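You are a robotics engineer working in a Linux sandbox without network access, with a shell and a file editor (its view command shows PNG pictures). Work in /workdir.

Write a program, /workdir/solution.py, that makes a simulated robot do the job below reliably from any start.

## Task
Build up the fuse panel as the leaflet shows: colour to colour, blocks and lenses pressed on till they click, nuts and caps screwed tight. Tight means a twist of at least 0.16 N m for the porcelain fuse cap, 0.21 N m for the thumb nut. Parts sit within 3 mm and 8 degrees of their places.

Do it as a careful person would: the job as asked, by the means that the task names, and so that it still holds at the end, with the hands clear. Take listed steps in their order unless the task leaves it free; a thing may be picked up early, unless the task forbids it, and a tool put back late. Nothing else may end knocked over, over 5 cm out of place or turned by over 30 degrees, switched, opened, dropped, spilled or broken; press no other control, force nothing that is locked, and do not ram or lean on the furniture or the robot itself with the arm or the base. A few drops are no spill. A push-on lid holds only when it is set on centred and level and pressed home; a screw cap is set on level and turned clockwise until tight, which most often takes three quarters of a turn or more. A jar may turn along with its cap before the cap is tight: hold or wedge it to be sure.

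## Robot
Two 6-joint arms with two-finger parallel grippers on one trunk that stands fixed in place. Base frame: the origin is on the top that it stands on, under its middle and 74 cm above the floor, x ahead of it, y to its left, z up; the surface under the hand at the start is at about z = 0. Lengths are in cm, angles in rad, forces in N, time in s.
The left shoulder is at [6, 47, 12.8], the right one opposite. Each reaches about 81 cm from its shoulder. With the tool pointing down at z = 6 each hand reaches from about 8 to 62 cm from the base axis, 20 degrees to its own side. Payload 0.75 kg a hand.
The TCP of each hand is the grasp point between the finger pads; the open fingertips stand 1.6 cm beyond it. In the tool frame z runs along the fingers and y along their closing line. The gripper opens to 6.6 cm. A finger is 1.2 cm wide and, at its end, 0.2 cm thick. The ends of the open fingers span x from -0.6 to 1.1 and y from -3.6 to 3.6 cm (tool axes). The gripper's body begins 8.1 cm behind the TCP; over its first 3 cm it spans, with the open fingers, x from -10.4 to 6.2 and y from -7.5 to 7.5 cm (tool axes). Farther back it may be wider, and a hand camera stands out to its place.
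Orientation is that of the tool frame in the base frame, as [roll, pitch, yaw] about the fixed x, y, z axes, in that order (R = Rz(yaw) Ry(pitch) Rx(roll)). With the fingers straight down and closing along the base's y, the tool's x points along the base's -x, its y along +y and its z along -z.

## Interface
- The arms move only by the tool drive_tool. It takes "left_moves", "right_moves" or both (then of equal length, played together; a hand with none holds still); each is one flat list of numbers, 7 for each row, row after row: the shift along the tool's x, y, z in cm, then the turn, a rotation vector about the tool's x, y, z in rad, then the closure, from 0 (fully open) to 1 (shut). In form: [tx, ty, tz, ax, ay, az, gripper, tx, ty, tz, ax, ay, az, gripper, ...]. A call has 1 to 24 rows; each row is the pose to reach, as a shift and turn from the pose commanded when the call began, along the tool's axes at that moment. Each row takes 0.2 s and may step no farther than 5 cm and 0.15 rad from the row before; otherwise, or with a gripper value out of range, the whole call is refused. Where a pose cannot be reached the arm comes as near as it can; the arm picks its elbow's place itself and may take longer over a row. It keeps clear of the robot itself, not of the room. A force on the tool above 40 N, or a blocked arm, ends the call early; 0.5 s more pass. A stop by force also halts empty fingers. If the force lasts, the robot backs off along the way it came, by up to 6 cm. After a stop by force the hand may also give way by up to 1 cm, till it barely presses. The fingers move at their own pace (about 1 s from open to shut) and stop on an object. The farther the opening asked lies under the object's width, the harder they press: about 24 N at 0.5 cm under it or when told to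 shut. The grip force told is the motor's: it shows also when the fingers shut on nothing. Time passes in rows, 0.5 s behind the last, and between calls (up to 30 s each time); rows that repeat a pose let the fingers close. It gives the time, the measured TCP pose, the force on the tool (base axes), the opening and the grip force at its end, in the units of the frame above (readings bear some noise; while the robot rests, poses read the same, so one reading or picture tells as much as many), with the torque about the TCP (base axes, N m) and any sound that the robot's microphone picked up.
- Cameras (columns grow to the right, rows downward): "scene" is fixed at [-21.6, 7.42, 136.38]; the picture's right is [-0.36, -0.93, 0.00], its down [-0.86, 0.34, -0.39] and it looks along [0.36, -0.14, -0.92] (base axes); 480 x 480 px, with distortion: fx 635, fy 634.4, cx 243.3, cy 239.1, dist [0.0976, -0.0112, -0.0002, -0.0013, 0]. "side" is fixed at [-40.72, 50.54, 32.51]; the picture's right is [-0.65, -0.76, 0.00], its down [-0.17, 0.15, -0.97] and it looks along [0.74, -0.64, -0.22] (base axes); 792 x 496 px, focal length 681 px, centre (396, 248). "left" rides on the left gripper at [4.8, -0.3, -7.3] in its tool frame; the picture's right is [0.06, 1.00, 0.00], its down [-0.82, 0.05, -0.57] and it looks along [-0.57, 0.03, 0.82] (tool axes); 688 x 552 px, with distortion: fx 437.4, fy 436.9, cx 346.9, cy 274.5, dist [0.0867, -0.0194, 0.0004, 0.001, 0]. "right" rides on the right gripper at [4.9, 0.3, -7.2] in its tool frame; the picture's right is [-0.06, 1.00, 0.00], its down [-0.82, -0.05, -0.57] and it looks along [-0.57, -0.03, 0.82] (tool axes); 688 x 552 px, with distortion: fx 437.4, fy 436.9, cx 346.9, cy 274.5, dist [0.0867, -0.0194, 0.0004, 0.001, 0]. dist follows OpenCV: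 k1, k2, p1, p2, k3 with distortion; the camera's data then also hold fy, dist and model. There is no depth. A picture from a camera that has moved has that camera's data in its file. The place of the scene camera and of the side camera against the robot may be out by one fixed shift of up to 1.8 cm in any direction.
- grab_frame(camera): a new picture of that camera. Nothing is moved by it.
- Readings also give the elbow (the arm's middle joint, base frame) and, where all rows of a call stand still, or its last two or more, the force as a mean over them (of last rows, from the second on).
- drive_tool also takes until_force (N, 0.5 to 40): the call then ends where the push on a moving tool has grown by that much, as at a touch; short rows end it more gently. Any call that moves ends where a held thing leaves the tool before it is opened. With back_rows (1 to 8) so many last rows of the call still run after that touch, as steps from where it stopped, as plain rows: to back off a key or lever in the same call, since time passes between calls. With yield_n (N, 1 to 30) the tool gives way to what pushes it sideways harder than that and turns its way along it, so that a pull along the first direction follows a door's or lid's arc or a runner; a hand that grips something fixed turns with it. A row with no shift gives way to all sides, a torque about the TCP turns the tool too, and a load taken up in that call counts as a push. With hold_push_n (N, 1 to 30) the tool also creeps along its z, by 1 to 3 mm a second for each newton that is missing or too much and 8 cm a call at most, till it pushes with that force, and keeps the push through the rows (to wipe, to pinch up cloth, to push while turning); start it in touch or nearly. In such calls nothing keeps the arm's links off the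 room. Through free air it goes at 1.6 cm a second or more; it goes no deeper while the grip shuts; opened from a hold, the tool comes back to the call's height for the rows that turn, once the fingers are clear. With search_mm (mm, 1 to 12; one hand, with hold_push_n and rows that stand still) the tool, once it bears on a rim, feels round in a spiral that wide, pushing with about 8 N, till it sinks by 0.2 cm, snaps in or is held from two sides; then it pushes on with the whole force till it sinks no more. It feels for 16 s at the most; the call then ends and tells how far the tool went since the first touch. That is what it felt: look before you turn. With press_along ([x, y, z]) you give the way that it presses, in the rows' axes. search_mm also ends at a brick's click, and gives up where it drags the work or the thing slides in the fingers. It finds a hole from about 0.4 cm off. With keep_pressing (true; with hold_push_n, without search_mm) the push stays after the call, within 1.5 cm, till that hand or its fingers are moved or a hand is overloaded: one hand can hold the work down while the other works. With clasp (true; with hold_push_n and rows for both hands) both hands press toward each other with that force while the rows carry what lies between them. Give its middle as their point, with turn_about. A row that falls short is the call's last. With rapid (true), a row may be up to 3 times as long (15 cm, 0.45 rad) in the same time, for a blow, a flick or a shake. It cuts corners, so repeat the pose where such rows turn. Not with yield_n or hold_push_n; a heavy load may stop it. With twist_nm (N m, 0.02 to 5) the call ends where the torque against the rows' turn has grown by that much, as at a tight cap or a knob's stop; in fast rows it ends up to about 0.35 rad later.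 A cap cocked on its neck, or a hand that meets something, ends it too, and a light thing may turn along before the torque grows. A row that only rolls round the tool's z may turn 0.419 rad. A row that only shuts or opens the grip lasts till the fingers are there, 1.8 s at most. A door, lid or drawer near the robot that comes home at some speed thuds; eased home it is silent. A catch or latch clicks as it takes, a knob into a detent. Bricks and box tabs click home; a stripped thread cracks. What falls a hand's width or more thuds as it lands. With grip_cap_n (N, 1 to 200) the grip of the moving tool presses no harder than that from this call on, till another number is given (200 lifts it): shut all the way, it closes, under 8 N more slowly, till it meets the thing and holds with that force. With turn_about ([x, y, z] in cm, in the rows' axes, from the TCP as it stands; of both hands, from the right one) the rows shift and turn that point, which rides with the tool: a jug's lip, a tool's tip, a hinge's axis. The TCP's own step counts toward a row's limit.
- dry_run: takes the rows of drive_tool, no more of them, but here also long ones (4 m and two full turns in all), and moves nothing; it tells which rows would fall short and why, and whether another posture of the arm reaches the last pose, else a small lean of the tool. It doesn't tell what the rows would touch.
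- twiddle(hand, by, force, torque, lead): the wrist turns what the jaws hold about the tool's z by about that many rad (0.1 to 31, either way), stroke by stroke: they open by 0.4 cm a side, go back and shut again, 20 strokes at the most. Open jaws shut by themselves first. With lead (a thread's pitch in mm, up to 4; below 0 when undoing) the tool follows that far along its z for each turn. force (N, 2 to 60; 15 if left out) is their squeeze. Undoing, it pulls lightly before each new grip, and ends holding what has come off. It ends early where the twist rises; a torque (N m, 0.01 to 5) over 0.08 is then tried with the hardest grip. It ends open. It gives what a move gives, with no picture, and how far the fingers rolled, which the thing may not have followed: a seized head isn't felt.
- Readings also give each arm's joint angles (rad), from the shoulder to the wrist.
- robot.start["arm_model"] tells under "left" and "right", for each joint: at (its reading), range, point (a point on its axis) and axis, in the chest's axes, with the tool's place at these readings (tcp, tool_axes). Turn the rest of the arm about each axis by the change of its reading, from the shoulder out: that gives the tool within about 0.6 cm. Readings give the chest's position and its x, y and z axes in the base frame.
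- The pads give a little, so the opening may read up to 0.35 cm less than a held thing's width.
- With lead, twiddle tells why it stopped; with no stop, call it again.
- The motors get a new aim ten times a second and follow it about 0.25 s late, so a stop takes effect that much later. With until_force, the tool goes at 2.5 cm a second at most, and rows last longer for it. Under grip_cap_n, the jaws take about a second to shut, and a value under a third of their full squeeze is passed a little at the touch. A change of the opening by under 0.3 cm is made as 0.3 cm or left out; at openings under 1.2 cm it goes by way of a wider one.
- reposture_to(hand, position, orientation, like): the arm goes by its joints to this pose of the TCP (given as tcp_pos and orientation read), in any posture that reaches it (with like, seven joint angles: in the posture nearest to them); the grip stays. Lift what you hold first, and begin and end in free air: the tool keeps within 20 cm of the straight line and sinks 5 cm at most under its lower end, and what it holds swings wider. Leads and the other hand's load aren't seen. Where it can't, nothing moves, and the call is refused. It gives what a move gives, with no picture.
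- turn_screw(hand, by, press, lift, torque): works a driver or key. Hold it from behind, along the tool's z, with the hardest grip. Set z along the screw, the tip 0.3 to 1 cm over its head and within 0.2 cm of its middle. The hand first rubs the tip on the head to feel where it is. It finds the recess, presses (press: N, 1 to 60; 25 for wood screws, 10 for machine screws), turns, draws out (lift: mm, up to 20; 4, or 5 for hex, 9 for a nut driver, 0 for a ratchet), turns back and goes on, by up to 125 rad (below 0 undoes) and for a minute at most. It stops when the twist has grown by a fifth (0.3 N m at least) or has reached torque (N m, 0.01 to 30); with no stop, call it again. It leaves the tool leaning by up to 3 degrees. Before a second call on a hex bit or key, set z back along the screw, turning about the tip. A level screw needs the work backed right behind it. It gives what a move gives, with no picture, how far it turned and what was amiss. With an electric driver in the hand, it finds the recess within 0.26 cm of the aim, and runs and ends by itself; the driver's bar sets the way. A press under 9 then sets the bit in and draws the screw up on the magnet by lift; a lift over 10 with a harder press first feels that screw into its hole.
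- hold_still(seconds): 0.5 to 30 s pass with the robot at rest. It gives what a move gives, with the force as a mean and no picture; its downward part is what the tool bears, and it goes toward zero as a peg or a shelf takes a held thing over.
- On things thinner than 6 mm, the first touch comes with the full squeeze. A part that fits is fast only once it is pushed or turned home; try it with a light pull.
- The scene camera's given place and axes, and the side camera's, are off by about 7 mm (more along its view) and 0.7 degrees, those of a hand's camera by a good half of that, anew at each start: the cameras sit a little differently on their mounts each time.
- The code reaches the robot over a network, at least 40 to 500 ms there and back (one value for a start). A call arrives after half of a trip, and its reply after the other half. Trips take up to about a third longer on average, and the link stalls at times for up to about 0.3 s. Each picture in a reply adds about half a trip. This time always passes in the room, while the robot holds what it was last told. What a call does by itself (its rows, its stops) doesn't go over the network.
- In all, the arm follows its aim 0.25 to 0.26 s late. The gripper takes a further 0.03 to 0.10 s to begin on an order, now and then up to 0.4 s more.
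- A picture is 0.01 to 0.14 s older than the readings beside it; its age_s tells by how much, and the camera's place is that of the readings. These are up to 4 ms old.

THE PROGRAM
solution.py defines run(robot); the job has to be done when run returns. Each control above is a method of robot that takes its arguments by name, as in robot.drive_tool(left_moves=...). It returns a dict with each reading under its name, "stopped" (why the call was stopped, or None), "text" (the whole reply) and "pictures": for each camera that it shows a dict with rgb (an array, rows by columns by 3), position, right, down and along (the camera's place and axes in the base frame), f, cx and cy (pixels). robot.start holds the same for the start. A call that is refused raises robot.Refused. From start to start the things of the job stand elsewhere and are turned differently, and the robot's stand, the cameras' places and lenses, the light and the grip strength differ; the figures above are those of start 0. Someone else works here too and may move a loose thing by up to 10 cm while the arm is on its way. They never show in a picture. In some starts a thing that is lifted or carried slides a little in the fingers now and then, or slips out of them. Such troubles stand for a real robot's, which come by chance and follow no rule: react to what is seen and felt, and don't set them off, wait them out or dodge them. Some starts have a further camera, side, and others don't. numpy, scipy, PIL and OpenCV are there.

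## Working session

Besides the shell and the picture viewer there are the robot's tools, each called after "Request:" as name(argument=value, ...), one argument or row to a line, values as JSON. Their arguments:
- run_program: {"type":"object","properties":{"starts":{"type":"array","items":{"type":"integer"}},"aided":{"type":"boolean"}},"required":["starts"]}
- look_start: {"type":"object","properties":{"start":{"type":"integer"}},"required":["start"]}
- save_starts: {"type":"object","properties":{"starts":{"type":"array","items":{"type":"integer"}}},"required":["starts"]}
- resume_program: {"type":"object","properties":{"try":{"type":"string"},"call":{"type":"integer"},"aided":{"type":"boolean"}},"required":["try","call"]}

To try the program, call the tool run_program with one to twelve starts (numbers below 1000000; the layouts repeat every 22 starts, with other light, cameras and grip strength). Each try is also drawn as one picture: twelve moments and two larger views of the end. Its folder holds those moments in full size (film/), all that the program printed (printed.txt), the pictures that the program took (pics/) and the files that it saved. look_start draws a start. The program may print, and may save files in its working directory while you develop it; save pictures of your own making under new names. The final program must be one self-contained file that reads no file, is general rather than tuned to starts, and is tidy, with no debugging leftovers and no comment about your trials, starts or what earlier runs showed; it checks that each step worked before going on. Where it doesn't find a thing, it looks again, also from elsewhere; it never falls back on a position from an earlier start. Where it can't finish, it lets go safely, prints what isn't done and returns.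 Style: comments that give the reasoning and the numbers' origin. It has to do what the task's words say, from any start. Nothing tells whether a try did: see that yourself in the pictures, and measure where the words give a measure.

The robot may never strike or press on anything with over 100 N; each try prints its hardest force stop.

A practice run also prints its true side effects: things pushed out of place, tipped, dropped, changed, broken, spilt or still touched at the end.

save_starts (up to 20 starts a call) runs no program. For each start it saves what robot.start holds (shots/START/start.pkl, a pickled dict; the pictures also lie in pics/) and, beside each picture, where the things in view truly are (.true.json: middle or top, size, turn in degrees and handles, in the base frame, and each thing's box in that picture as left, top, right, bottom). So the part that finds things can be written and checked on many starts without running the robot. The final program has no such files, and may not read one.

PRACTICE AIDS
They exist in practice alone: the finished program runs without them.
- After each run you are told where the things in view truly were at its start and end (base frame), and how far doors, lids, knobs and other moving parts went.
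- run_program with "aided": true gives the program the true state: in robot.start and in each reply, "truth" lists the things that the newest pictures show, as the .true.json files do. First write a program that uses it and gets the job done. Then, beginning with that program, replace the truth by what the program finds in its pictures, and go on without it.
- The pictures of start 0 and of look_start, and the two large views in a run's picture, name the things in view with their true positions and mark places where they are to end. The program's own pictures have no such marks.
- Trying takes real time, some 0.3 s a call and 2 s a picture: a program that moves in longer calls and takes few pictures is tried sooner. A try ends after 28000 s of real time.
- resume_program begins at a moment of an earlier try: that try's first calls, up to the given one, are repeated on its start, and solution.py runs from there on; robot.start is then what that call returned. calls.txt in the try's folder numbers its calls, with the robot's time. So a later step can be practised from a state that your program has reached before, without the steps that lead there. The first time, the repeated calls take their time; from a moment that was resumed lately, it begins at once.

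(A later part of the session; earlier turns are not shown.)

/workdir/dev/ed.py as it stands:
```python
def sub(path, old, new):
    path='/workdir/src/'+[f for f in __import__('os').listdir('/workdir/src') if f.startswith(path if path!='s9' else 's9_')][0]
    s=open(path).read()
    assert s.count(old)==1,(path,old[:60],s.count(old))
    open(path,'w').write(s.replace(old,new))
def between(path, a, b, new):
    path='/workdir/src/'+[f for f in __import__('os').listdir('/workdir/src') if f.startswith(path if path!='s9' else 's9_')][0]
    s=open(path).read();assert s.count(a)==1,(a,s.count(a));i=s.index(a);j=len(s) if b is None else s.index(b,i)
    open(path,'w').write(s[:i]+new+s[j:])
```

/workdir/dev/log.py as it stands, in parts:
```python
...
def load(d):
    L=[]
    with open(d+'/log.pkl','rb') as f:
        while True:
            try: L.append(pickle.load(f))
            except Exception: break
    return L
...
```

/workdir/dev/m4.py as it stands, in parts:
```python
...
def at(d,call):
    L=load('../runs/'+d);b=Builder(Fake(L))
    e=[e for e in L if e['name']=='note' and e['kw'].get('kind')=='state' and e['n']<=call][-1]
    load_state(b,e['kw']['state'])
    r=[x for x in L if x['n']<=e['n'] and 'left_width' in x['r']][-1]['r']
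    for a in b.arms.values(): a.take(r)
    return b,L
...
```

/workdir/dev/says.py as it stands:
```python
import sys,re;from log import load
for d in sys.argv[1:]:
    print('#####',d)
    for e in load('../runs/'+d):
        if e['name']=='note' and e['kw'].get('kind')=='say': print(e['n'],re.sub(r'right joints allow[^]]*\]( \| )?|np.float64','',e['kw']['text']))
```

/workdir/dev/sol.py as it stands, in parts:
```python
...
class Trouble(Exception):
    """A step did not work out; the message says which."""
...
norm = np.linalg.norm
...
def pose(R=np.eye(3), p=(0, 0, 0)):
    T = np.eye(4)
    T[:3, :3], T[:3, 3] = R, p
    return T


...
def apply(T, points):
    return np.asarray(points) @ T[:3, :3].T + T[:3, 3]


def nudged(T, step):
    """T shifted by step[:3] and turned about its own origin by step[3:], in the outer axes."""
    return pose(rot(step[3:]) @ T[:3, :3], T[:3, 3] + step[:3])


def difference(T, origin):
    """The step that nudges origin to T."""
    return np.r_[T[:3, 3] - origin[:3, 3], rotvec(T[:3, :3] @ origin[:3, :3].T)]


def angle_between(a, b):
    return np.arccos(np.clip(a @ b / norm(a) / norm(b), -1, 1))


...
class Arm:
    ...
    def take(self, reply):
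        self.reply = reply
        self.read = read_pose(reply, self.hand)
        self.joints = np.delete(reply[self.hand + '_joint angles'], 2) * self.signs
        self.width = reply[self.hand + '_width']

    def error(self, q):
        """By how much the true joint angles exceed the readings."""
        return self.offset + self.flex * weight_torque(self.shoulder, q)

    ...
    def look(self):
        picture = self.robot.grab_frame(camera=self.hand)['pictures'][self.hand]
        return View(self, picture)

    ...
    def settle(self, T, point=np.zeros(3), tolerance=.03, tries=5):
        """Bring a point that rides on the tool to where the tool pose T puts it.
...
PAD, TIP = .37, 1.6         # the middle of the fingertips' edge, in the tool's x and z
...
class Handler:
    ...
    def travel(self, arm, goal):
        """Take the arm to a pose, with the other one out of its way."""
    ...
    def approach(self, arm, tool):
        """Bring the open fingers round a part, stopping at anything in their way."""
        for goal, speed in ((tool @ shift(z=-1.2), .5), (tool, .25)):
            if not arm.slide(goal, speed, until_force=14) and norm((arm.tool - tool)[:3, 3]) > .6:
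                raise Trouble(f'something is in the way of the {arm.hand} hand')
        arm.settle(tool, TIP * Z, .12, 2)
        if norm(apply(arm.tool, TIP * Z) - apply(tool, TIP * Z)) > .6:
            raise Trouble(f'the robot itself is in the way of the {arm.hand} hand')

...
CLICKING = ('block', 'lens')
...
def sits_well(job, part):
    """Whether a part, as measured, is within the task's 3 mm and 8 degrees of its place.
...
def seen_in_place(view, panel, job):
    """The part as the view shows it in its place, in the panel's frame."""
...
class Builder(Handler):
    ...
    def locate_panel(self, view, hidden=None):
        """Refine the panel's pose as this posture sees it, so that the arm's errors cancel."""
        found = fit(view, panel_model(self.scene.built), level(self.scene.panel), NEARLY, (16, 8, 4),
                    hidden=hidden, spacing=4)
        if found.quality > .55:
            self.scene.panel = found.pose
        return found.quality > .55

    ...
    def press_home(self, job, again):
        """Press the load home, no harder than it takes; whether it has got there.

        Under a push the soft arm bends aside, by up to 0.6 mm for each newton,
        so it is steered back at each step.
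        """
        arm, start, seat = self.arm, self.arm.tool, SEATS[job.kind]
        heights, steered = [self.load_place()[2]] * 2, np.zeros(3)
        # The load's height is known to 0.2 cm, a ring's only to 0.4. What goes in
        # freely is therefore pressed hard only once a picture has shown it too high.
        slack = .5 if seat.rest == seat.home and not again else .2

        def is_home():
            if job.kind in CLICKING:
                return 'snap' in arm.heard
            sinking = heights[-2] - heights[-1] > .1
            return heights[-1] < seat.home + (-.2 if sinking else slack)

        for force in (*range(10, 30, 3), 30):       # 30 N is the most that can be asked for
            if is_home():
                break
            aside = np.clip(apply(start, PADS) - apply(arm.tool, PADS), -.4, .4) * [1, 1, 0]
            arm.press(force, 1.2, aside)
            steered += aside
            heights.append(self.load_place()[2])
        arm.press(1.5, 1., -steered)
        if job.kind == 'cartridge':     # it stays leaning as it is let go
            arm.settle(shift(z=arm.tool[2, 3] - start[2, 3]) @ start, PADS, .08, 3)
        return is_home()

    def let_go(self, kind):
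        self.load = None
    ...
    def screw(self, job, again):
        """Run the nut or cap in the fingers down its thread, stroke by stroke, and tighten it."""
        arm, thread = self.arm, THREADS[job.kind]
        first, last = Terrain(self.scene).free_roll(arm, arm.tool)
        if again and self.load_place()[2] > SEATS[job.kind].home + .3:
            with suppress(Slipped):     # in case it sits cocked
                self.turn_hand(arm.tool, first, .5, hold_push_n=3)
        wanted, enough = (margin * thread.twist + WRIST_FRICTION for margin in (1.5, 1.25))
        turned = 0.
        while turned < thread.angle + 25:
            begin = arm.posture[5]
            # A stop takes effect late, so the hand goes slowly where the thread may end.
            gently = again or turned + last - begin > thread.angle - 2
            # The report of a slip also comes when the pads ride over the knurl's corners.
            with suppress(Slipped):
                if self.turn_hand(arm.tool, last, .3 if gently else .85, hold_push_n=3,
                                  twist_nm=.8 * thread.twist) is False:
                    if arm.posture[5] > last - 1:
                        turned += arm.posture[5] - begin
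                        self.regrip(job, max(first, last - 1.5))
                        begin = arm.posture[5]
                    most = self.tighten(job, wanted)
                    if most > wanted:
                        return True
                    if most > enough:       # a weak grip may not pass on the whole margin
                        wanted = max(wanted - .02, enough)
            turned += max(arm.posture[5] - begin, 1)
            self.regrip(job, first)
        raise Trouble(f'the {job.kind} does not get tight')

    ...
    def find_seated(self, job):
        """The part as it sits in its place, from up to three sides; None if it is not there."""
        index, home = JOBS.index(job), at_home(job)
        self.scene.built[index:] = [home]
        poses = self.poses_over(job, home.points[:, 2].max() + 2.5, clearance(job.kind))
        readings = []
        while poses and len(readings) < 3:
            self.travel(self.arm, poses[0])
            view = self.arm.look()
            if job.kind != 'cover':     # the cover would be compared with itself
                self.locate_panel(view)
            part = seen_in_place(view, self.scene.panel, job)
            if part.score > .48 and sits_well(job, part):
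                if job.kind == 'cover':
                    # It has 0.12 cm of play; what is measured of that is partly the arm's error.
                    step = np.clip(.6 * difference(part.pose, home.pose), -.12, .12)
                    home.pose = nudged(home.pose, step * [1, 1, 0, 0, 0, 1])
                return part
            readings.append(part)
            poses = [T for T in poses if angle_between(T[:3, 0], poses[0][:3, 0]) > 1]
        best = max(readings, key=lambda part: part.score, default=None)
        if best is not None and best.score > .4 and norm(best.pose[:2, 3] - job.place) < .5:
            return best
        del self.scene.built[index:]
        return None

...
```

```bash
cd /workdir/dev; cat > o1.py <<'E'
from m4 import *
import sys,re
d,a,b=sys.argv[1],int(sys.argv[2]),int(sys.argv[3])
B,L=at(d,a)
for e in L:
    if a<=e['n']<=b and e['name']=='drive_tool':
        h='right' if 'right_moves' in e['kw'] else 'left';A=B.arms[h];p0=A.tool;A.take(e['r']);m=np.array(e['kw'][h+'_moves']).reshape(-1,7)
        print(e['n'],h,len(m),{k:v for k,v in e['kw'].items() if 'moves' not in k},'asked',(p0[:3,:3]@m[-1,:3]).round(2),'tips',apply(A.tool,TIP*Z).round(2),'F',e['r'][h+'_force'],'w',A.width,e['r']['stopped'],A.joints.round(2))
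E
python3 o1.py 014_start20 964 990; python3 o1.py 014_start21 829 836; python3 o1.py 014_start19 1021 1026
```

```text
964 left 19 {} asked [14.56  0.4  38.74] tips [30.05 42.   24.3 ] F [-0.3, 0.5, -1.3] w 5.9 None [-0.2  -0.37  1.85  0.05  1.7   0.09]
965 right 19 {} asked [ 46.06  16.09 -19.35] tips [12.8   4.82  7.18] F [0.0, -2.4, -0.8] w 5.97 None [ 1.44  0.64  1.07  0.02  1.44 -0.11]
967 right 5 {'until_force': 14} asked [ 0.2   0.18 -2.44] tips [12.89  5.23  4.93] F [0.1, 0.7, 1.2] w 5.97 None [ 1.44  0.67  1.1   0.03  1.37 -0.11]
968 right 5 {'until_force': 14} asked [-0.05 -0.16 -1.53] tips [12.81  5.07  3.37] F [-0.3, -1.1, 0.7] w 5.97 None [ 1.44  0.68  1.13  0.03  1.34 -0.11]
969 right 3 {} asked [-0.03 -0.02 -0.04] tips [12.81  5.11  3.36] F [0.1, 2.8, 1.2] w 5.97 None [ 1.44  0.68  1.13  0.03  1.34 -0.11]
970 right 3 {} asked [-0.02  0.08  0.14] tips [12.77  5.01  2.99] F [0.7, 4.8, 0.3] w 5.97 None [ 1.44  0.68  1.14  0.04  1.32 -0.11]
971 right 12 {} asked [ 11.73 -20.99  15.7 ] tips [ 24.38 -16.62  18.33] F [0.9, 1.6, -0.1] w 5.97 None [ 1.02 -0.01  1.67  0.05  1.48  0.01]
973 right 7 {} asked [ 6.8   6.89 -6.92] tips [31.   -9.81 11.34] F [-2.4, -3.0, -1.0] w 5.97 None [ 0.98  0.33  1.44  0.04  1.36 -0.05]
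975 right 1 {} asked [0. 0. 0.] tips [31.01 -9.8  11.34] F [-2.5, -3.6, -0.8] w 5.97 None [ 0.98  0.33  1.44  0.04  1.36 -0.05]
976 right 13 {} asked [-0.35 -0.11  0.04] tips [30.81 -9.98 10.99] F [1.5, 2.3, -1.4] w 5.97 None [ 0.98  0.33  1.46  0.04  1.36 -1.1 ]
978 right 1 {} asked [0. 0. 0.] tips [30.81 -9.98 11.  ] F [1.5, 2.3, -1.0] w 5.97 None [ 0.98  0.33  1.46  0.04  1.36 -1.1 ]
979 right 13 {} asked [-0.16 -0.32 -0.01] tips [ 30.56 -10.28  11.  ] F [2.1, 3.0, -0.6] w 5.97 None [ 0.98  0.32  1.48  0.04  1.35 -2.14]
981 right 1 {} asked [0. 0. 0.] tips [ 30.51 -10.25  11.01] F [1.5, 2.0, 0.0] w 5.97 None [ 0.98  0.32  1.48  0.04  1.35 -2.14]
982 right 21 {} asked [-18.02  14.29  -4.72] tips [13.03  4.93  7.62] F [-1.2, -3.2, 0.7] w 5.97 None [1.44 0.64 1.06 0.02 1.45 0.41]
984 right 5 {'until_force': 14} asked [ 0.18  0.08 -2.77] tips [13.01  5.04  4.8 ] F [-0.2, -0.1, 0.8] w 5.97 None [1.44 0.66 1.12 0.04 1.36 0.41]
985 right 4 {'until_force': 14} asked [-0.04  0.02 -1.07] tips [13.04  4.94  3.56] F [-0.2, -3.7, 0.6] w 5.97 None [1.44 0.67 1.14 0.04 1.33 0.41]
986 right 3 {} asked [0.02 0.05 0.03] tips [13.01  5.11  3.45] F [0.2, 2.4, 0.5] w 5.97 None [1.44 0.67 1.15 0.04 1.31 0.41]
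987 right 1 {} asked [0. 0. 0.] tips [12.91  4.89  3.44] F [-0.2, -3.1, -0.4] w 4.08 None [1.44 0.67 1.15 0.04 1.33 0.41]
988 right 6 {} asked [-0.11  0.05  3.71] tips [13.06  4.82  6.21] F [-0.2, 2.1, -1.8] w 4.08 None [1.44 0.65 1.08 0.03 1.42 0.41]
990 right 1 {} asked [0. 0. 0.] tips [13.06  4.83  6.23] F [0.2, 1.9, -1.9] w 4.08 None [1.44 0.65 1.08 0.03 1.42 0.41]
829 left 18 {} asked [10.45  8.51 39.99] tips [29.63 41.99 24.29] F [0.3, -0.5, -1.1] w 5.92 None [-0.17 -0.39  1.85 -0.08  1.69  0.12]
830 right 18 {} asked [-45.12  21.97 -13.25] tips [13.02  2.05  6.89] F [-1.0, -7.7, -1.3] w 5.96 None [ 1.47  0.55  1.25 -0.1   1.34  0.16]
832 right 5 {'until_force': 14} asked [-0.42  0.55 -2.14] tips [12.92  3.2   4.99] F [-0.2, 2.4, 1.4] w 5.96 None [ 1.47  0.59  1.25 -0.09  1.28  0.15]
833 right 5 {'until_force': 14} asked [-0.18 -0.35 -1.61] tips [12.86  2.8   3.19] F [0.5, 1.4, 0.3] w 5.96 None [ 1.47  0.61  1.28 -0.09  1.24  0.15]
834 right 3 {} asked [-0.03 -0.11  0.16] tips [12.81  2.58  3.  ] F [-0.6, 1.1, -0.2] w 5.96 None [ 1.47  0.6   1.29 -0.09  1.24  0.15]
835 right 3 {} asked [0.02 0.14 0.39] tips [12.75  2.57  3.02] F [0.3, 1.6, -1.7] w 5.96 None [ 1.47  0.6   1.29 -0.09  1.24  0.15]
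836 right 12 {} asked [ 12.27 -22.2   14.29] tips [ 23.79 -19.17  18.17] F [0.5, 0.2, -0.9] w 5.96 None [ 1.03 -0.09  1.77 -0.08  1.44  0.02]
1022 right 18 {} asked [  5.85   6.62 -12.66] tips [11.07 -6.44  5.72] F [0.6, 0.8, 1.2] w 6.59 None [1.44 0.27 1.74 0.   1.17 1.71]
1024 right 5 {'until_force': 14} asked [ 0.19  0.15 -3.52] tips [10.95 -6.58  3.9 ] F [-0.8, -4.5, -0.6] w 6.59 stopped in row 3 (right hand): the force on the tool changed by as much as was asked; the commanded pose now lies on the row's line, as far along as the tool got [1.43 0.3  1.77 0.01 1.11 1.71]
1025 right 15 {} asked [ 14.   -14.14  14.12] tips [ 25.29 -20.23  18.06] F [0.0, 2.2, 0.3] w 6.59 None [ 0.92 -0.09  1.78  0.02  1.49 -0.03]
```

```bash
cd /workdir/dev; cat > o2.py <<'E'
from log import load
import sys,glob
for d in sorted(glob.glob('../runs/01[0-4]_*')):
    try: L=load(d)
    except Exception: continue
    last=None
    for e in L:
        if e['name']=='note' and e['kw'].get('kind')=='say' and ('@@' in e['kw']['text']): last=e['kw']['text'][:40]
        if e['name']=='drive_tool':
            h='right' if 'right_moves' in e['kw'] else 'left'
            if len(e['kw'][h+'_moves'])==7 and e['kw'][h+'_moves'][6]==1 and e['r'][h+'_finger_force']>5 and not cl: t0=e['r']['clock'];p0=e['r'][h+'_tcp_pos']
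            cl=e['kw'][h+'_moves'][-1]==1
            s=e['r']['stopped'] or ''
            if 'left the tool' in s and not any(k in e['kw'] for k in('twist_nm','hold_push_n')): print(d[8:],e['n'],last,h,'after %.1f s'%(e['r']['clock']-t0),p0,e['r'][h+'_tcp_pos'],e['r'].get('heard'))
E
python3 o2.py
```

```text
011_start0 302 @@ job ('cartridge', 'green') call 277 t right after 2.0 s [15.58, -3.27, 4.3] [15.24, -3.26, 7.26] None
012_start0 737 @@ install ('nut', 'brass') call 736 t 1 right after 5.1 s [41.74, -52.1, 1.9] [41.35, -49.54, 10.58] None
012_start0 1209 @@ job ('cap', 'white') call 1200 t 2367 left after 1.6 s [7.67, 7.81, 2.33] [7.77, 7.83, 5.47] None
012_start6 628 @@ install ('nut', 'brass') call 627 t 1 right after 5.9 s [39.82, -39.75, 1.92] [38.36, -36.57, 10.9] None
014_start16 145 @@ install ('block', 'blue') call 142 t  right after 12.1 s [36.09, -44.38, 2.7] [3.34, -15.29, 5.71] None
014_start16 933 @@ job ('cap', 'white') call 903 t 2015. right after 1.9 s [28.09, -1.54, 5.35] [27.9, -1.7, 8.21] None
014_start16 1065 @@ install ('cap', 'white') call 1064 t  right after 6.1 s [15.07, -1.54, 5.24] [16.15, -3.44, 16.6] thud
```

```bash
cd /workdir/src; cat s6_scene* s5_parts*
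```

```text
# ------------------------------------------------------------------- scene
# What stands on the table is kept as a list of known things, and as a map of
# the places where the table was seen and where something else was.

CELL, CORNER, GRID = .25, np.array([-20., -75.]), (380, 560)
GRID_X, GRID_Y = np.mgrid[:GRID[0], :GRID[1]].astype(np.float32) * CELL + CORNER[:, None, None]
BASE_RADIUS = 9.75
CLUTTER = 7.        # assumed height of anything unknown that is not the leaflet


def cells(points):
    index = np.clip((points[..., :2] - CORNER) / CELL + .5, 0, np.array(GRID) - 1).astype(int)
    return index[..., 0], index[..., 1]


def round_kernel(radius):
    return cv2.getStructuringElement(cv2.MORPH_ELLIPSE, (2 * round(radius / CELL) + 1,) * 2)


def morph(mask, operation, radius):
    return cv2.morphologyEx(mask.astype(np.uint8), operation, round_kernel(radius)) > 0


def robot_hulls():
    """The trunk's foot, its mast, which leans backward, and the arms' bases and shoulders.

    They are as wide as the robot's own guard against meeting itself takes them.
    """
    hulls = [lathe([(5., 6.)]), lathe([(3.4, 11.)])]
    hulls += [lathe([(2.3, 19 + 2.2 * back)], -back) for back in range(0, 20, 2)]
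    for x, y, _ in SHOULDERS.values():
        hulls += [lathe([(radius, top)], x, y)
                  for radius, top in ((BASE_RADIUS, 8.5), (7, 12.5), (4.5, 16))]
    return hulls


class Scene:
    def __init__(self):
        self.panel = None
        self.built = []         # parts in place, with poses in the panel's frame
        self.loose = []
        self.failed_grips = []  # tool poses at which a part could not be picked up or set down
        # How many views showed each cell as table, as a known thing, as paper, as anything else.
        self.votes = np.zeros((4, *GRID), np.int16)

    def hulls(self, without=None):
        """The convex pieces of all known things, as points in the base frame."""
        things = [(part.model, part.pose) for part in self.loose if part is not without]
        things += [] if self.panel is None else [(panel_model(self.built), self.panel)]
        return [apply(T, shape.points) for model, T in things for shape in model]

    def covered(self, view, least_score):
        """The pixels that the panel and the well-matched parts account for."""
        mask = np.zeros(view.size[::-1], bool)
        for part in self.loose:
            if part.score > least_score or part.kind == 'cover':
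                mask |= silhouette(view, part.points)
        if self.panel is not None:
            points = np.concatenate([shape.points for shape in panel_model(self.built)])
            mask |= silhouette(view, apply(self.panel, points))
        return mask

    def overlapping(self, part):
        return [other for other in self.loose
                if cv2.intersectConvexConvex(part.footprint, other.footprint)[0] > .2]

    def add(self, part, overruling=False):
        """Take a part into the list, unless a better reading of the same thing is there."""
        rivals = self.overlapping(part)
        if part.kind != 'cover' and any(rival.kind == 'cover' for rival in rivals):
            return
        best = part if overruling else max([part] + rivals, key=lambda rival: rival.trust)
        if best.kind == 'block':
            best = with_screws(best, sum(rival.screws * (rival.pose[:3, 2] @ best.pose[:3, 2])
                                         for rival in [part] + rivals))
        self.loose = [other for other in self.loose if other not in rivals] + [best]

    def look_for_cover(self, view):
        found = find_plate(view, part_model('cover', 'grey'), PLATE, ON_TABLE)
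        if found is not None:
            cover = Part('cover', 'grey', found.pose, found.quality,
                         norm(found.pose[:3, 3] - view.camera[:3, 3]))
            covers = [part for part in self.loose if part.kind == 'cover']
            self.loose = [part for part in self.loose if part not in covers]
            self.loose.append(max([cover] + covers, key=lambda part: part.trust))

    def look_for_parts(self, view):
        self.loose = [part for part in self.loose if not vanished(view, part)]
        for colour in SEEDS:
            # A block is read again and again, since few views show its screws.
            covered = self.covered(view, .75)
            for block in self.loose:
                if block.kind == 'block' and block.screws < 2:
                    covered &= ~silhouette(view, block.points)
            for middle in patches(view, colour, 3. if colour == 'white' else .4):
                if not covered[int(middle[1]), int(middle[0])] and on_open_table(view, middle):
                    part = identify(view, colour, middle)
                    if part is not None and part.score > .55:
                        self.add(part)

    def stray_patch(self, view, colour):
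        """The middle pixel of a patch of colour on the panel that none of its parts accounts for."""
        things = [(bare_panel(), np.eye(4))] + [(part.model, part.pose) for part in self.built]
        own = np.zeros(view.size[::-1], np.uint8)
        for model, T in things:
            for shape in model:
                if shape.colour.endswith(colour):
                    own |= silhouette(view, apply(self.panel @ T, shape.points))
        view = copy(view)
        on_panel = silhouette(view, apply(self.panel, box(0, 0, *BOARD[:2], 0, BULB_TOP)))
        view.hidden = view.hidden | ~on_panel | (cv2.dilate(own, np.ones((11, 11), np.uint8)) > 0)
        return next(iter(patches(view, colour, .8)), None)

    def chart(self, view):
        """Enter what the view shows on the table into the map."""
        known = cv2.dilate(self.covered(view, .6).astype(np.uint8), np.ones((15, 15), np.uint8))
        table = cv2.erode(view.shows('table').astype(np.uint8), np.ones((3, 3), np.uint8))
        kinds = np.select([view.hidden, table > 0, known > 0, view.shows('white')], [0, 1, 2, 3], 4)
        seen = apply(inv(view.camera), np.stack([GRID_X, GRID_Y, 0 * GRID_X], -1))
        uv = view.pixels(seen).astype(np.float32)
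        kinds = cv2.remap(kinds.astype(np.uint8), uv[..., 0], uv[..., 1], cv2.INTER_NEAREST)
        kinds[(seen[..., 2] < 5) | (norm(seen, axis=2) > 62)] = 0
        self.votes += kinds == np.arange(1, 5)[:, None, None]

    def observe(self, view):
        self.look_for_parts(view)
        self.chart(view)

    def unknown_heights(self):
        table, known, paper, other = self.votes
        unseen = self.votes.sum(0) == 0
        free = morph(table > 0, cv2.MORPH_OPEN, .5) | (known > paper + other)
        doubt = morph(~free, cv2.MORPH_OPEN, .5)
        # The leaflet stands at the far side, 26 cm high, and leans back by about 20 degrees.
        leaflet = doubt & (GRID_X > 42) & ((paper > other) | unseen & (GRID_X > 45))
        leaflet = morph(morph(leaflet, cv2.MORPH_CLOSE, 3), cv2.MORPH_OPEN, 2.5) & doubt
        slope = np.minimum(np.cumsum(leaflet, axis=0) * CELL * 3, 27)
        return np.maximum(slope, CLUTTER * doubt).astype(np.float32)

    def known_heights(self, without=None):
        heights = np.zeros(GRID, np.float32)
        for points in sorted(self.hulls(without) + robot_hulls(), key=lambda p: p[:, 2].max()):
            corners = np.round((points[:, 1::-1] - CORNER[::-1]) / CELL * 16).astype(np.int32)
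            cv2.fillConvexPoly(heights, cv2.convexHull(corners), points[:, 2].max(), shift=4)
        return heights


# ------------------------------------------------------------------- parts

# width: between the fingers when it is built in. waist: height of the middle
# of its coloured area, where it is also held when it is only moved.
Kind = namedtuple('Kind', 'width height waist')
KINDS = {'block': Kind(1.485, 2.06, 1.03), 'ring': Kind(2.48, 1.78, 1.),
         'cartridge': Kind(2.08, 4.8, 3.2), 'nut': Kind(2.92, 1.5, .85),
         'lens': Kind(2.08, 2.1, 1.), 'cap': Kind(4.14, 5.8, 3.6), 'cover': Kind(.8, RIB_TOP, 0.)}
# Which parts a patch of each colour may belong to. Caps come first, since
# their brass collars would pass for nuts.
SEEDS = {'white': ('cap',), 'red': ('ring', 'cartridge'), 'green': ('ring', 'cartridge', 'block'),
         'blue': ('ring', 'cartridge', 'block'), 'orange': ('lens',), 'brass': ('nut',)}
ON_TABLE = (1., 1., .03, .004, .004, .3)        # spread of a pose that rests on the table
ROUGHLY = (3., 3., 3., .1, .1, .1)              # the same, seen by an arm not yet calibrated


@dataclass(eq=False)
class Part:
    kind: str
    colour: str
    pose: np.ndarray
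    score: float = 0.       # how well it matched its best picture: 0.8 and more when sure
    distance: float = 30.   # from where that was taken
    screws: float = 0.      # a block's: evidence that its screws are where its pose says

    def __str__(self):
        return f'{self.colour} {self.kind}'

    @property
    def model(self):
        return part_model(self.kind, self.colour)

    @property
    def points(self):
        return apply(self.pose, np.concatenate([shape.points for shape in self.model]))

    @property
    def waist(self):
        return apply(self.pose, [0, 0, KINDS[self.kind].waist])

    @property
    def footprint(self):
        return cv2.convexHull(self.points[:, :2].astype(np.float32))

    @property
    def upright(self):
        return self.pose[2, 2] > .9

    @property
    def trust(self):
        """Ranks rival readings of one thing.

        From afar a squat part may seem to lie on its side, and a cap explains
        more of a picture than the nut that its collar resembles.
        """
        unlikely = not self.upright and self.kind in ('ring', 'nut', 'lens')
        return self.score - self.distance * (.01 + .004 * unlikely) + .15 * (self.kind == 'cap')

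    def resting(self, R, x, y):
        """This part turned to R and lying on the table, with its waist above (x, y)."""
        part = replace(self, pose=pose(R))
        part.pose[:3, 3] = [x, y, 0] - np.r_[part.waist[:2], part.points[:, 2].min()]
        return part


def rests(kind):
    """The ways that a part can lie on a table, as lists of rotations 30 degrees apart."""
    def headings(R, count):
        return [rot_z(k * np.pi / 6) @ R for k in range(count)]

    if kind == 'block':     # which face bears the screws is settled afterwards
        return [headings(np.eye(3), 6), headings(rot_y(np.pi / 2), 12),
                headings(rot_x(np.pi / 2), 12)]
    ways = [[np.eye(3)], headings(rot_y(np.pi / 2), 12)]
    return ways + [[rot_x(np.pi)]] if kind in ('cap', 'lens', 'nut') else ways


def screw_evidence(view, block):
    """Above 0 if the view shows that the block's screws are where its pose says, else below."""
    evidence = 0.
    for side in (1, -1):
        spots = apply(block.pose, [[0, y, 1.03 + side * 1.07] for y in (-1.45, -.48, .48, 1.45)])
        sight = view.camera[:3, 3] - spots.mean(0)
        facing = side * block.pose[:3, 2] @ sight / norm(sight)
        uv = view.project(spots[view.sees(spots)])
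        if facing < .2 or len(uv) < 2:
            continue
        around = np.mgrid[-2:3, -2:3].reshape(2, -1).T * 20 / norm(sight)
        green, warm = hues(view.sample(uv[:, None] + around))
        brass = ((warm - green > .05) & (warm > .2)).any(1).mean()
        if brass > .5 or norm(sight) < 38:      # from farther off they may be too small to show
            evidence += side * (2 * brass - 1) * min(facing * 60 / norm(sight), 2)
    return evidence


def with_screws(block, evidence):
    """The block, turned over if that is what the evidence says."""
    over = shift(z=KINDS['block'].height) @ pose(rot_y(np.pi)) if evidence < 0 else np.eye(4)
    return replace(block, pose=block.pose @ over, screws=abs(evidence))


def measure(view, part, reaches=(10, 4)):
    """The part with its pose on the table refined and scored in this view."""
    window = view.window(part.waist, KINDS[part.kind].height / 2 + 2.6)
    guess = shift(z=-part.points[:, 2].min()) @ part.pose
    found = fit(window, part.model, guess, ON_TABLE, reaches, spacing=4)
    part = replace(part, pose=found.pose, distance=norm(part.waist - view.camera[:3, 3]))
    if part.kind == 'block':
        part = with_screws(part, screw_evidence(window, part))
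    match, in_sight = agreement(window, part.model, part.pose)
    return replace(part, score=np.sqrt(match * min(found.quality / .7, 1)) * min(in_sight + .3, 1))


def lined_up(view, part, middle):
    """The part shifted so that one of its own patches of colour lies round the pixel middle."""
    labels = paint(view, part.model, inv(view.camera) @ part.pose)[0]
    coloured = np.array([shape.colour.endswith(part.colour) for shape in part.model] + [False])
    stats, middles = cv2.connectedComponentsWithStats(coloured[labels].astype(np.uint8))[2:]
    height = part.waist[2]
    return [replace(part, pose=shift(*view.ground(middle, height) - view.ground(own, height))
                    @ part.pose)
            for own, area in zip(middles[1:], stats[1:, cv2.CC_STAT_AREA]) if area > 12]


def identify(view, colour, middle):
    """The part and pose that best explain the patch of colour round the pixel middle."""
    def match(part):
        return agreement(view, part.model, part.pose)[0]

    place = view.ground(middle, 1.5)
    view = view.window(place, 6)
    middle = view.project(place)
    options = []
    for kind in SEEDS[colour]:
        for way in rests(kind):
            tries = [Part(kind, colour, np.eye(4)).resting(R, 0, 0) for R in way]
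            under = view.ground(middle, tries[0].waist[2])
            best = max((replace(part, pose=shift(*under[:2]) @ part.pose) for part in tries),
                       key=match)
            options.append(max([best] + lined_up(view, best, middle), key=match))
    options = sorted(((match(part), part) for part in options), key=lambda entry: -entry[0])
    measured = [measure(view, part, (16, 8, 4)) for share, part in options[:3]
                if share > max(.25, .7 * options[0][0])]
    return max(measured, key=lambda part: part.trust, default=None)


def patches(view, colour, smallest=.4, largest=40.):
    """The patches of a colour whose area (cm2) is in range: their middle pixels, largest first."""
    mask = view.shows(*((colour, 'glare') if colour == 'brass' else (colour,))).astype(np.uint8)
    mask = cv2.morphologyEx(mask, cv2.MORPH_OPEN, np.ones((3, 3), np.uint8))
    count, labels, stats, middles = cv2.connectedComponentsWithStats(mask)
    found = []
    for i in 1 + np.argsort(-stats[1:, cv2.CC_STAT_AREA]):
        scale = norm(view.ground(middles[i], 1.5) - view.camera[:3, 3]) / view.f
        if smallest < stats[i, cv2.CC_STAT_AREA] * scale ** 2 < largest and scale * view.f < 62:
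            found.append(middles[i])
    return found


def on_open_table(view, middle):
    """Whether the table shows round this pixel, as it does not round a printed or fixed thing."""
    circle = lathe([(2.6, 0), (3.4, 0)], *view.ground(middle, 1.)[:2], sides=16)
    u, v = np.round(view.project(circle[view.sees(circle)])).astype(int).T
    return len(u) > 8 and (view.classes[v, u] == COLOUR_INDEX['table']).mean() > .4


def silhouette(view, points):
    """The pixels that the hull of these points covers."""
    mask = np.zeros(view.size[::-1], np.uint8)
    seen = apply(inv(view.camera), points)
    if seen[:, 2].max() > 1:
        hull = cv2.convexHull(np.round(view.pixels(seen)).astype(np.int32))
        cv2.fillConvexPoly(mask, hull, 1)
    return mask > 0


def vanished(view, part):
    """Whether the view shows bare table where the part was."""
    if view.sees(part.points[::5]).mean() < .5 or norm(part.waist - view.camera[:3, 3]) > 45:
        return False
    window = view.window(part.waist, 15 if part.kind == 'cover' else 5)
    place = silhouette(window, part.points) & ~window.hidden
    return place.sum() > 50 and window.shows('table')[place].mean() > .8


def find_plate(view, model, height, spread):
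    """Fit the panel or the cover, starting from any two of its three coloured marks."""
    marks = {colour: [view.ground(middle, height) for middle in patches(view, colour, .5, 12)]
             for colour in SOCKETS}
    guesses = []
    for first, second in combinations(SOCKETS, 2):
        a, b = np.array([[*SOCKETS[colour], height] for colour in (first, second)])
        for p, q in product(marks[first], marks[second]):
            if abs(norm(q - p) / norm(b - a) - 1) < .2:
                R = rot_z(np.arctan2(*(q - p)[1::-1]) - np.arctan2(*(b - a)[1::-1]))
                guess = pose(R, (p + q) / 2 - R @ (a + b) / 2)
                if all(norm(difference(guess, other) * [1, 1, 1, 9, 9, 9]) > 1.5
                       for other in guesses):
                    guesses.append(guess)
    span = np.array([1.5, 1.5, 0, 0, 0, .12])
    fits = [fit(view, model, guess, spread, start=scan(view, model, guess, span))
            for guess in guesses]
    return max((found for found in fits if found.quality > .6 and found.count > 100),
               key=lambda found: found.quality * found.count, default=None)
```

```bash
cd /workdir/dev; cp -r ../src ../src_014; cat > e20.py <<'E'
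from ed import *
between('s9','''        # The load's height is known to 0.2 cm, a ring's only to 0.4.''','''            aside = np.clip(''','''
        def is_home(slack):
            if job.kind in CLICKING:
                return 'snap' in arm.heard
            sinking = heights[-2] - heights[-1] > .1
            return heights[-1] < seat.home + (-.2 if sinking else slack)

        # The load's height is known to 0.2 cm, a ring's only to 0.4. What goes in
        # freely is therefore pressed hard only once a picture has shown it too high.
        # A cartridge may stick part of the way in, so it is given less benefit of the doubt.
        slack = (.5 if seat.rest == seat.home else .05) - .3 * again
        for force in (*range(10, 30, 3), 30):       # 30 N is the most that can be asked for
            if is_home(slack):
                break
''')
sub('s9','''        return is_home()

    def let_go''','''        return is_home(max(slack, .2))

    def let_go''')
between('s9','''        readings = []
        while poses and len(readings) < 3:''','''        del self.scene.built[index:]''','''        readings, votes = [], 0
        while poses and len(readings) < 3:
            self.travel(self.arm, poses[0])
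            view = self.arm.look()
            if job.kind != 'cover':     # the cover would be compared with itself
                self.locate_panel(view)
            part = seen_in_place(view, self.scene.panel, job)
            if part.score > .48:        # an empty place scores 0.3 at the most
                votes += 1 if sits_well(job, part) else -1
            if votes > 0:
                if job.kind == 'cover':
                    # It has 0.12 cm of play; what is measured of that is partly the arm's error.
                    step = np.clip(.6 * difference(part.pose, home.pose), -.12, .12)
                    home.pose = nudged(home.pose, step * [1, 1, 0, 0, 0, 1])
                return part
            readings.append(part)
            poses = [T for T in poses if angle_between(T[:3, 0], poses[0][:3, 0]) > 1]
        there = [part for part in readings
                 if part.score > .4 and norm(part.pose[:2, 3] - job.place) < .5]
        if there:
            return max(there, key=lambda part: part.score - .2 * sits_well(job, part))
''')
sub('s9','''                        wanted = max(wanted - .02, enough)
''','''                        wanted = max(wanted - .02, enough)
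                    turned += 4 * (most == 0)       # the panel may have shifted: give up soon
''')
sub('s8','''        arm.settle(tool, TIP * Z, .12, 2)
        if norm(apply(arm.tool, TIP * Z) - apply(tool, TIP * Z)) > .6:
            raise Trouble(f'the robot itself is in the way of the {arm.hand} hand')''','''        arm.settle(tool, TIP * Z, .12, 3)
        if norm(apply(arm.tool, TIP * Z) - apply(tool, TIP * Z)) > .7:
            raise Trouble(f'the {arm.hand} hand does not get to its part')''')
E
PYTHONPATH=. python3 e20.py; python3 says.py 014_start16 | awk '$1>=138 && $1<=175' | cut -c1-200; python3 says.py 014_start19 | awk '$1>=805 && $1<=850' | cut -c1-230
```

```text
141  refit [0.39 0.   2.62] [-0.47  0.33  0.98] 0.58 w 1.41
141  picked blue block True
142 @@ install ('block', 'blue') call 142 t 310.0
144  refit [0.39 0.01 2.93] [ 0.02  3.12 -0.01] 0.60 w 1.41
144  aim [ 0.09 -0.54  0.68 -0.23 -0.1  -0.07] 0.86 415
145 TROUBLE a part slipped out of the right hand ['slide', 'follow', 'drive']
146  search block blue [  3.78 -16.05]
158  empty_hands lost True
163  seated block [-0.02 -0.11  0.34] tilt 1.2 q 0.72 True truth ([(array([-0.05,  0.01]), 0, [1.6, 3.7])], [15.5, -19.0], -1.0)
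163  take_again block
165    slide 0.50 {'until_force': 14} tips [-10.73   3.11   3.97] tilt 0.1 q6 0.033 F [-0.2, 0.9, -0.2] tw 0.008 w 2.41/0 
166    slide 0.25 {'until_force': 14} tips [-10.7    2.78   2.92] tilt 0.0 q6 0.033 F [-0.7, -0.7, -0.3] tw -0.022 w 2.41/0 
167    settle 0.12 2.00  tips [-10.86   2.91   2.92] tilt 0.6 q6 0.033 F [0.3, -0.7, -0.7] tw -0.027 w 2.41/0 
168    set_opening 0.00  tips [-10.87   2.98   2.94] tilt 0.8 q6 0.033 F [1.6, 3.2, 0.2] tw -0.036 w 1.41/28 
169    press 10.00 1.20  part [-10.85   2.65   1.79] tilt 0.9 q6 0.033 F [1.3, -1.4, 10.0] tw -0.039 w 1.41/28 
170    press 13.00 1.20  part [-10.84   2.65   1.79] tilt 1.0 q6 0.033 F [0.7, -2.9, 14.0] tw 0.026 w 1.41/28 
171    press 16.00 1.20  part [-10.84   2.66   1.78] tilt 1.1 q6 0.033 F [1.3, -5.1, 18.2] tw 0.029 w 1.41/28 
172    press 19.00 1.20  part [-10.86   2.69   1.76] tilt 1.4 q6 0.033 F [1.6, -5.6, 21.4] tw 0.001 w 1.41/28 
173    press 22.00 1.20  part [-10.81   2.63   1.68] tilt 1.4 q6 0.033 F [1.3, -6.9, 21.4] tw 0.045 w 1.41/28 heard: snap
174    press 1.50 1.00  part [-10.8    2.55   1.67] tilt 1.0 q6 0.031 F [-0.1, -2.8, -0.1] tw 0.105 w 1.41/28 
175    set_opening 2.29  tips [-10.8    2.72   2.72] tilt 0.6 q6 0.031 F [-0.9, -3.2, -0.3] tw -0.008 w 2.29/0 
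806  refit [0.37 0.   2.19] [ 0.35 -0.13  0.19] 0.69 w 1.95
806  picked orange lens True
807 @@ install ('lens', 'orange') call 807 t 1655.7
809  refit [0.37 0.   2.18] [ 0.04 -0.07 -0.12] 0.71 w 1.95
809  aim [-0.28  0.3   0.42 -0.03 -0.21  0.01] 0.89 276
810    slide 0.30 {'until_force': 12} part [ 6.36 -4.1   6.13] tilt 0.8 q6 -0.129 F [0.7, -0.4, 0.2] tw 0.078 w 1.95/33 
811    slide  part [ 6.66 -4.13  5.8 ] tilt 0.3 q6 -0.113 F [-0.4, -0.8, -0.8] tw 0.040 w 1.95/33 
812    settle 0.05  part [ 6.51 -4.16  5.78] tilt 0.2 q6 -0.120 F [-0.3, -0.8, 0.0] tw -0.013 w 1.95/33 
813    slide 0.20 {'until_force': 8} part [ 6.51 -4.2   5.52] tilt 0.3 q6 -0.117 F [-1.8, -2.1, -0.9] tw -0.020 w 1.95/33 STOP 2 force
814    press 9.00 {'search_mm': 4} part [ 6.1  -3.87  4.65] tilt 1.0 q6 -0.115 F [-1.2, -1.4, 2.0] tw 0.021 w 1.95/33 the right tool went since the first touch: [0.13, 0.13, -0.72] | STOP 5 (right hand): it sank and bears again, o
815    press 10.00 1.20  part [ 6.08 -3.86  4.65] tilt 1.4 q6 -0.115 F [-2.1, -2.7, 8.3] tw 0.049 w 1.95/32 
816    press 13.00 1.20  part [ 6.07 -3.85  4.64] tilt 1.4 q6 -0.115 F [-3.2, -3.9, 13.4] tw -0.003 w 1.95/32 
817    press 16.00 1.20  part [ 6.06 -3.84  4.63] tilt 1.5 q6 -0.115 F [-3.4, -5.3, 19.0] tw 0.056 w 1.95/33 
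818    press 19.00 1.20  part [ 6.05 -3.83  4.62] tilt 1.7 q6 -0.115 F [-3.1, -5.4, 20.5] tw -0.034 w 1.95/34 
819    press 22.00 1.20  part [ 5.94 -3.75  3.97] tilt 2.0 q6 -0.115 F [-0.8, -3.6, 17.5] tw -0.084 w 1.82/33 
820    press 25.00 1.20  part [ 5.85 -3.71  3.75] tilt 2.8 q6 -0.115 F [-2.7, -4.7, 30.2] tw -0.065 w 1.82/33 
821    press 28.00 1.20  part [ 5.85 -3.7   3.75] tilt 3.3 q6 -0.117 F [-1.2, -3.2, 30.4] tw -0.051 w 1.82/33 
822    press 30.00 1.20  part [ 5.84 -3.69  3.76] tilt 3.9 q6 -0.117 F [-1.4, -0.7, 31.7] tw -0.099 w 1.82/34 
823    press 1.50 1.00  part [ 5.85 -3.73  3.8 ] tilt 1.9 q6 -0.115 F [0.0, 0.3, -2.1] tw -0.057 w 1.82/33 
824    set_opening 3.48  tips [ 5.57 -3.97  4.41] tilt 1.5 q6 -0.117 F [-2.9, -0.8, 1.3] tw 0.022 w 3.39/0 
825    slide 0.30  tips [ 5.91 -3.92  8.54] tilt 1.0 q6 -0.117 F [-0.4, 0.0, -2.3] tw 0.032 w 3.46/0 
825  fasten lens False -> False
828  seated lens [ 0.14 -0.01  0.15] tilt 0.4 q 0.80 True truth ([(array([-0.,  0.]), 0, [4.6, 6.7])], [28.7, -14.3], -90.0)
828 TROUBLE the orange lens is not home in its place ['_run_module_as_main', '_run_code', '<module>', 'run', 'build']
828  empty_hands lost False
833  seated lens [ 0.13 -0.01  0.14] tilt 0.4 q 0.82 True truth ([(array([-0.,  0.]), 0, [4.6, 6.7])], [28.7, -14.3], -90.0)
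833  take_again lens
835    slide 0.50 {'until_force': 14} tips [ 6.2  -3.96  6.44] tilt 0.1 q6 -0.103 F [2.4, 0.8, 0.7] tw 0.060 w 3.46/0 
836    slide 0.25 {'until_force': 14} tips [ 6.19 -4.15  5.27] tilt 0.3 q6 -0.105 F [-0.1, 0.6, 0.6] tw -0.042 w 3.46/0 
837    settle 0.12 2.00  tips [ 6.22 -4.11  5.26] tilt 0.2 q6 -0.101 F [-0.8, -0.9, -0.4] tw 0.041 w 3.46/0 
838    set_opening 0.00  tips [ 6.28 -4.06  5.28] tilt 0.3 q6 -0.101 F [-1.1, -1.8, 0.3] tw 0.022 w 1.95/33 
839    press 10.00 1.20  part [ 6.45 -4.13  4.62] tilt 0.4 q6 -0.101 F [-1.9, -3.7, 9.8] tw -0.018 w 1.95/33 
840    press 13.00 1.20  part [ 6.46 -4.13  4.62] tilt 0.5 q6 -0.101 F [-1.9, -4.2, 16.9] tw 0.010 w 1.95/33 
841    press 16.00 1.20  part [ 6.45 -4.12  4.61] tilt 0.7 q6 -0.101 F [-3.4, -4.5, 19.5] tw 0.039 w 1.95/33 
842    press 19.00 1.20  part [ 6.45 -4.12  4.6 ] tilt 1.0 q6 -0.101 F [-2.1, -5.3, 21.6] tw 0.029 w 1.95/34 
843    press 22.00 1.20  part [ 6.47 -4.14  4.5 ] tilt 1.0 q6 -0.101 F [-2.5, -5.7, 23.6] tw 0.030 w 1.95/33 heard: snap
844    press 1.50 1.00  part [ 6.47 -4.16  4.5 ] tilt 0.4 q6 -0.101 F [-0.7, -2.3, 0.5] tw 0.020 w 1.95/34 
845    set_opening 3.48  tips [ 6.28 -4.03  5.14] tilt 0.2 q6 -0.101 F [0.7, -1.3, 0.3] tw 0.011 w 3.46/0 
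846    slide 0.30  tips [ 6.35 -4.07  9.44] tilt 0.5 q6 -0.098 F [0.7, 0.0, -2.0] tw -0.019 w 3.46/0 
846  fasten lens True -> True
849  seated lens [ 0.15 -0.02  0.03] tilt 0.5 q 0.81 True truth ([(array([-0.,  0.]), 0, [4.5, 6.6])], [28.7, -14.3], -90.0)
850 @@ job ('cap', 'white') call 850 t 1724.0
850  choose white cap cost 4.5 left tilt 35 [15.   2.5  3.6]
```

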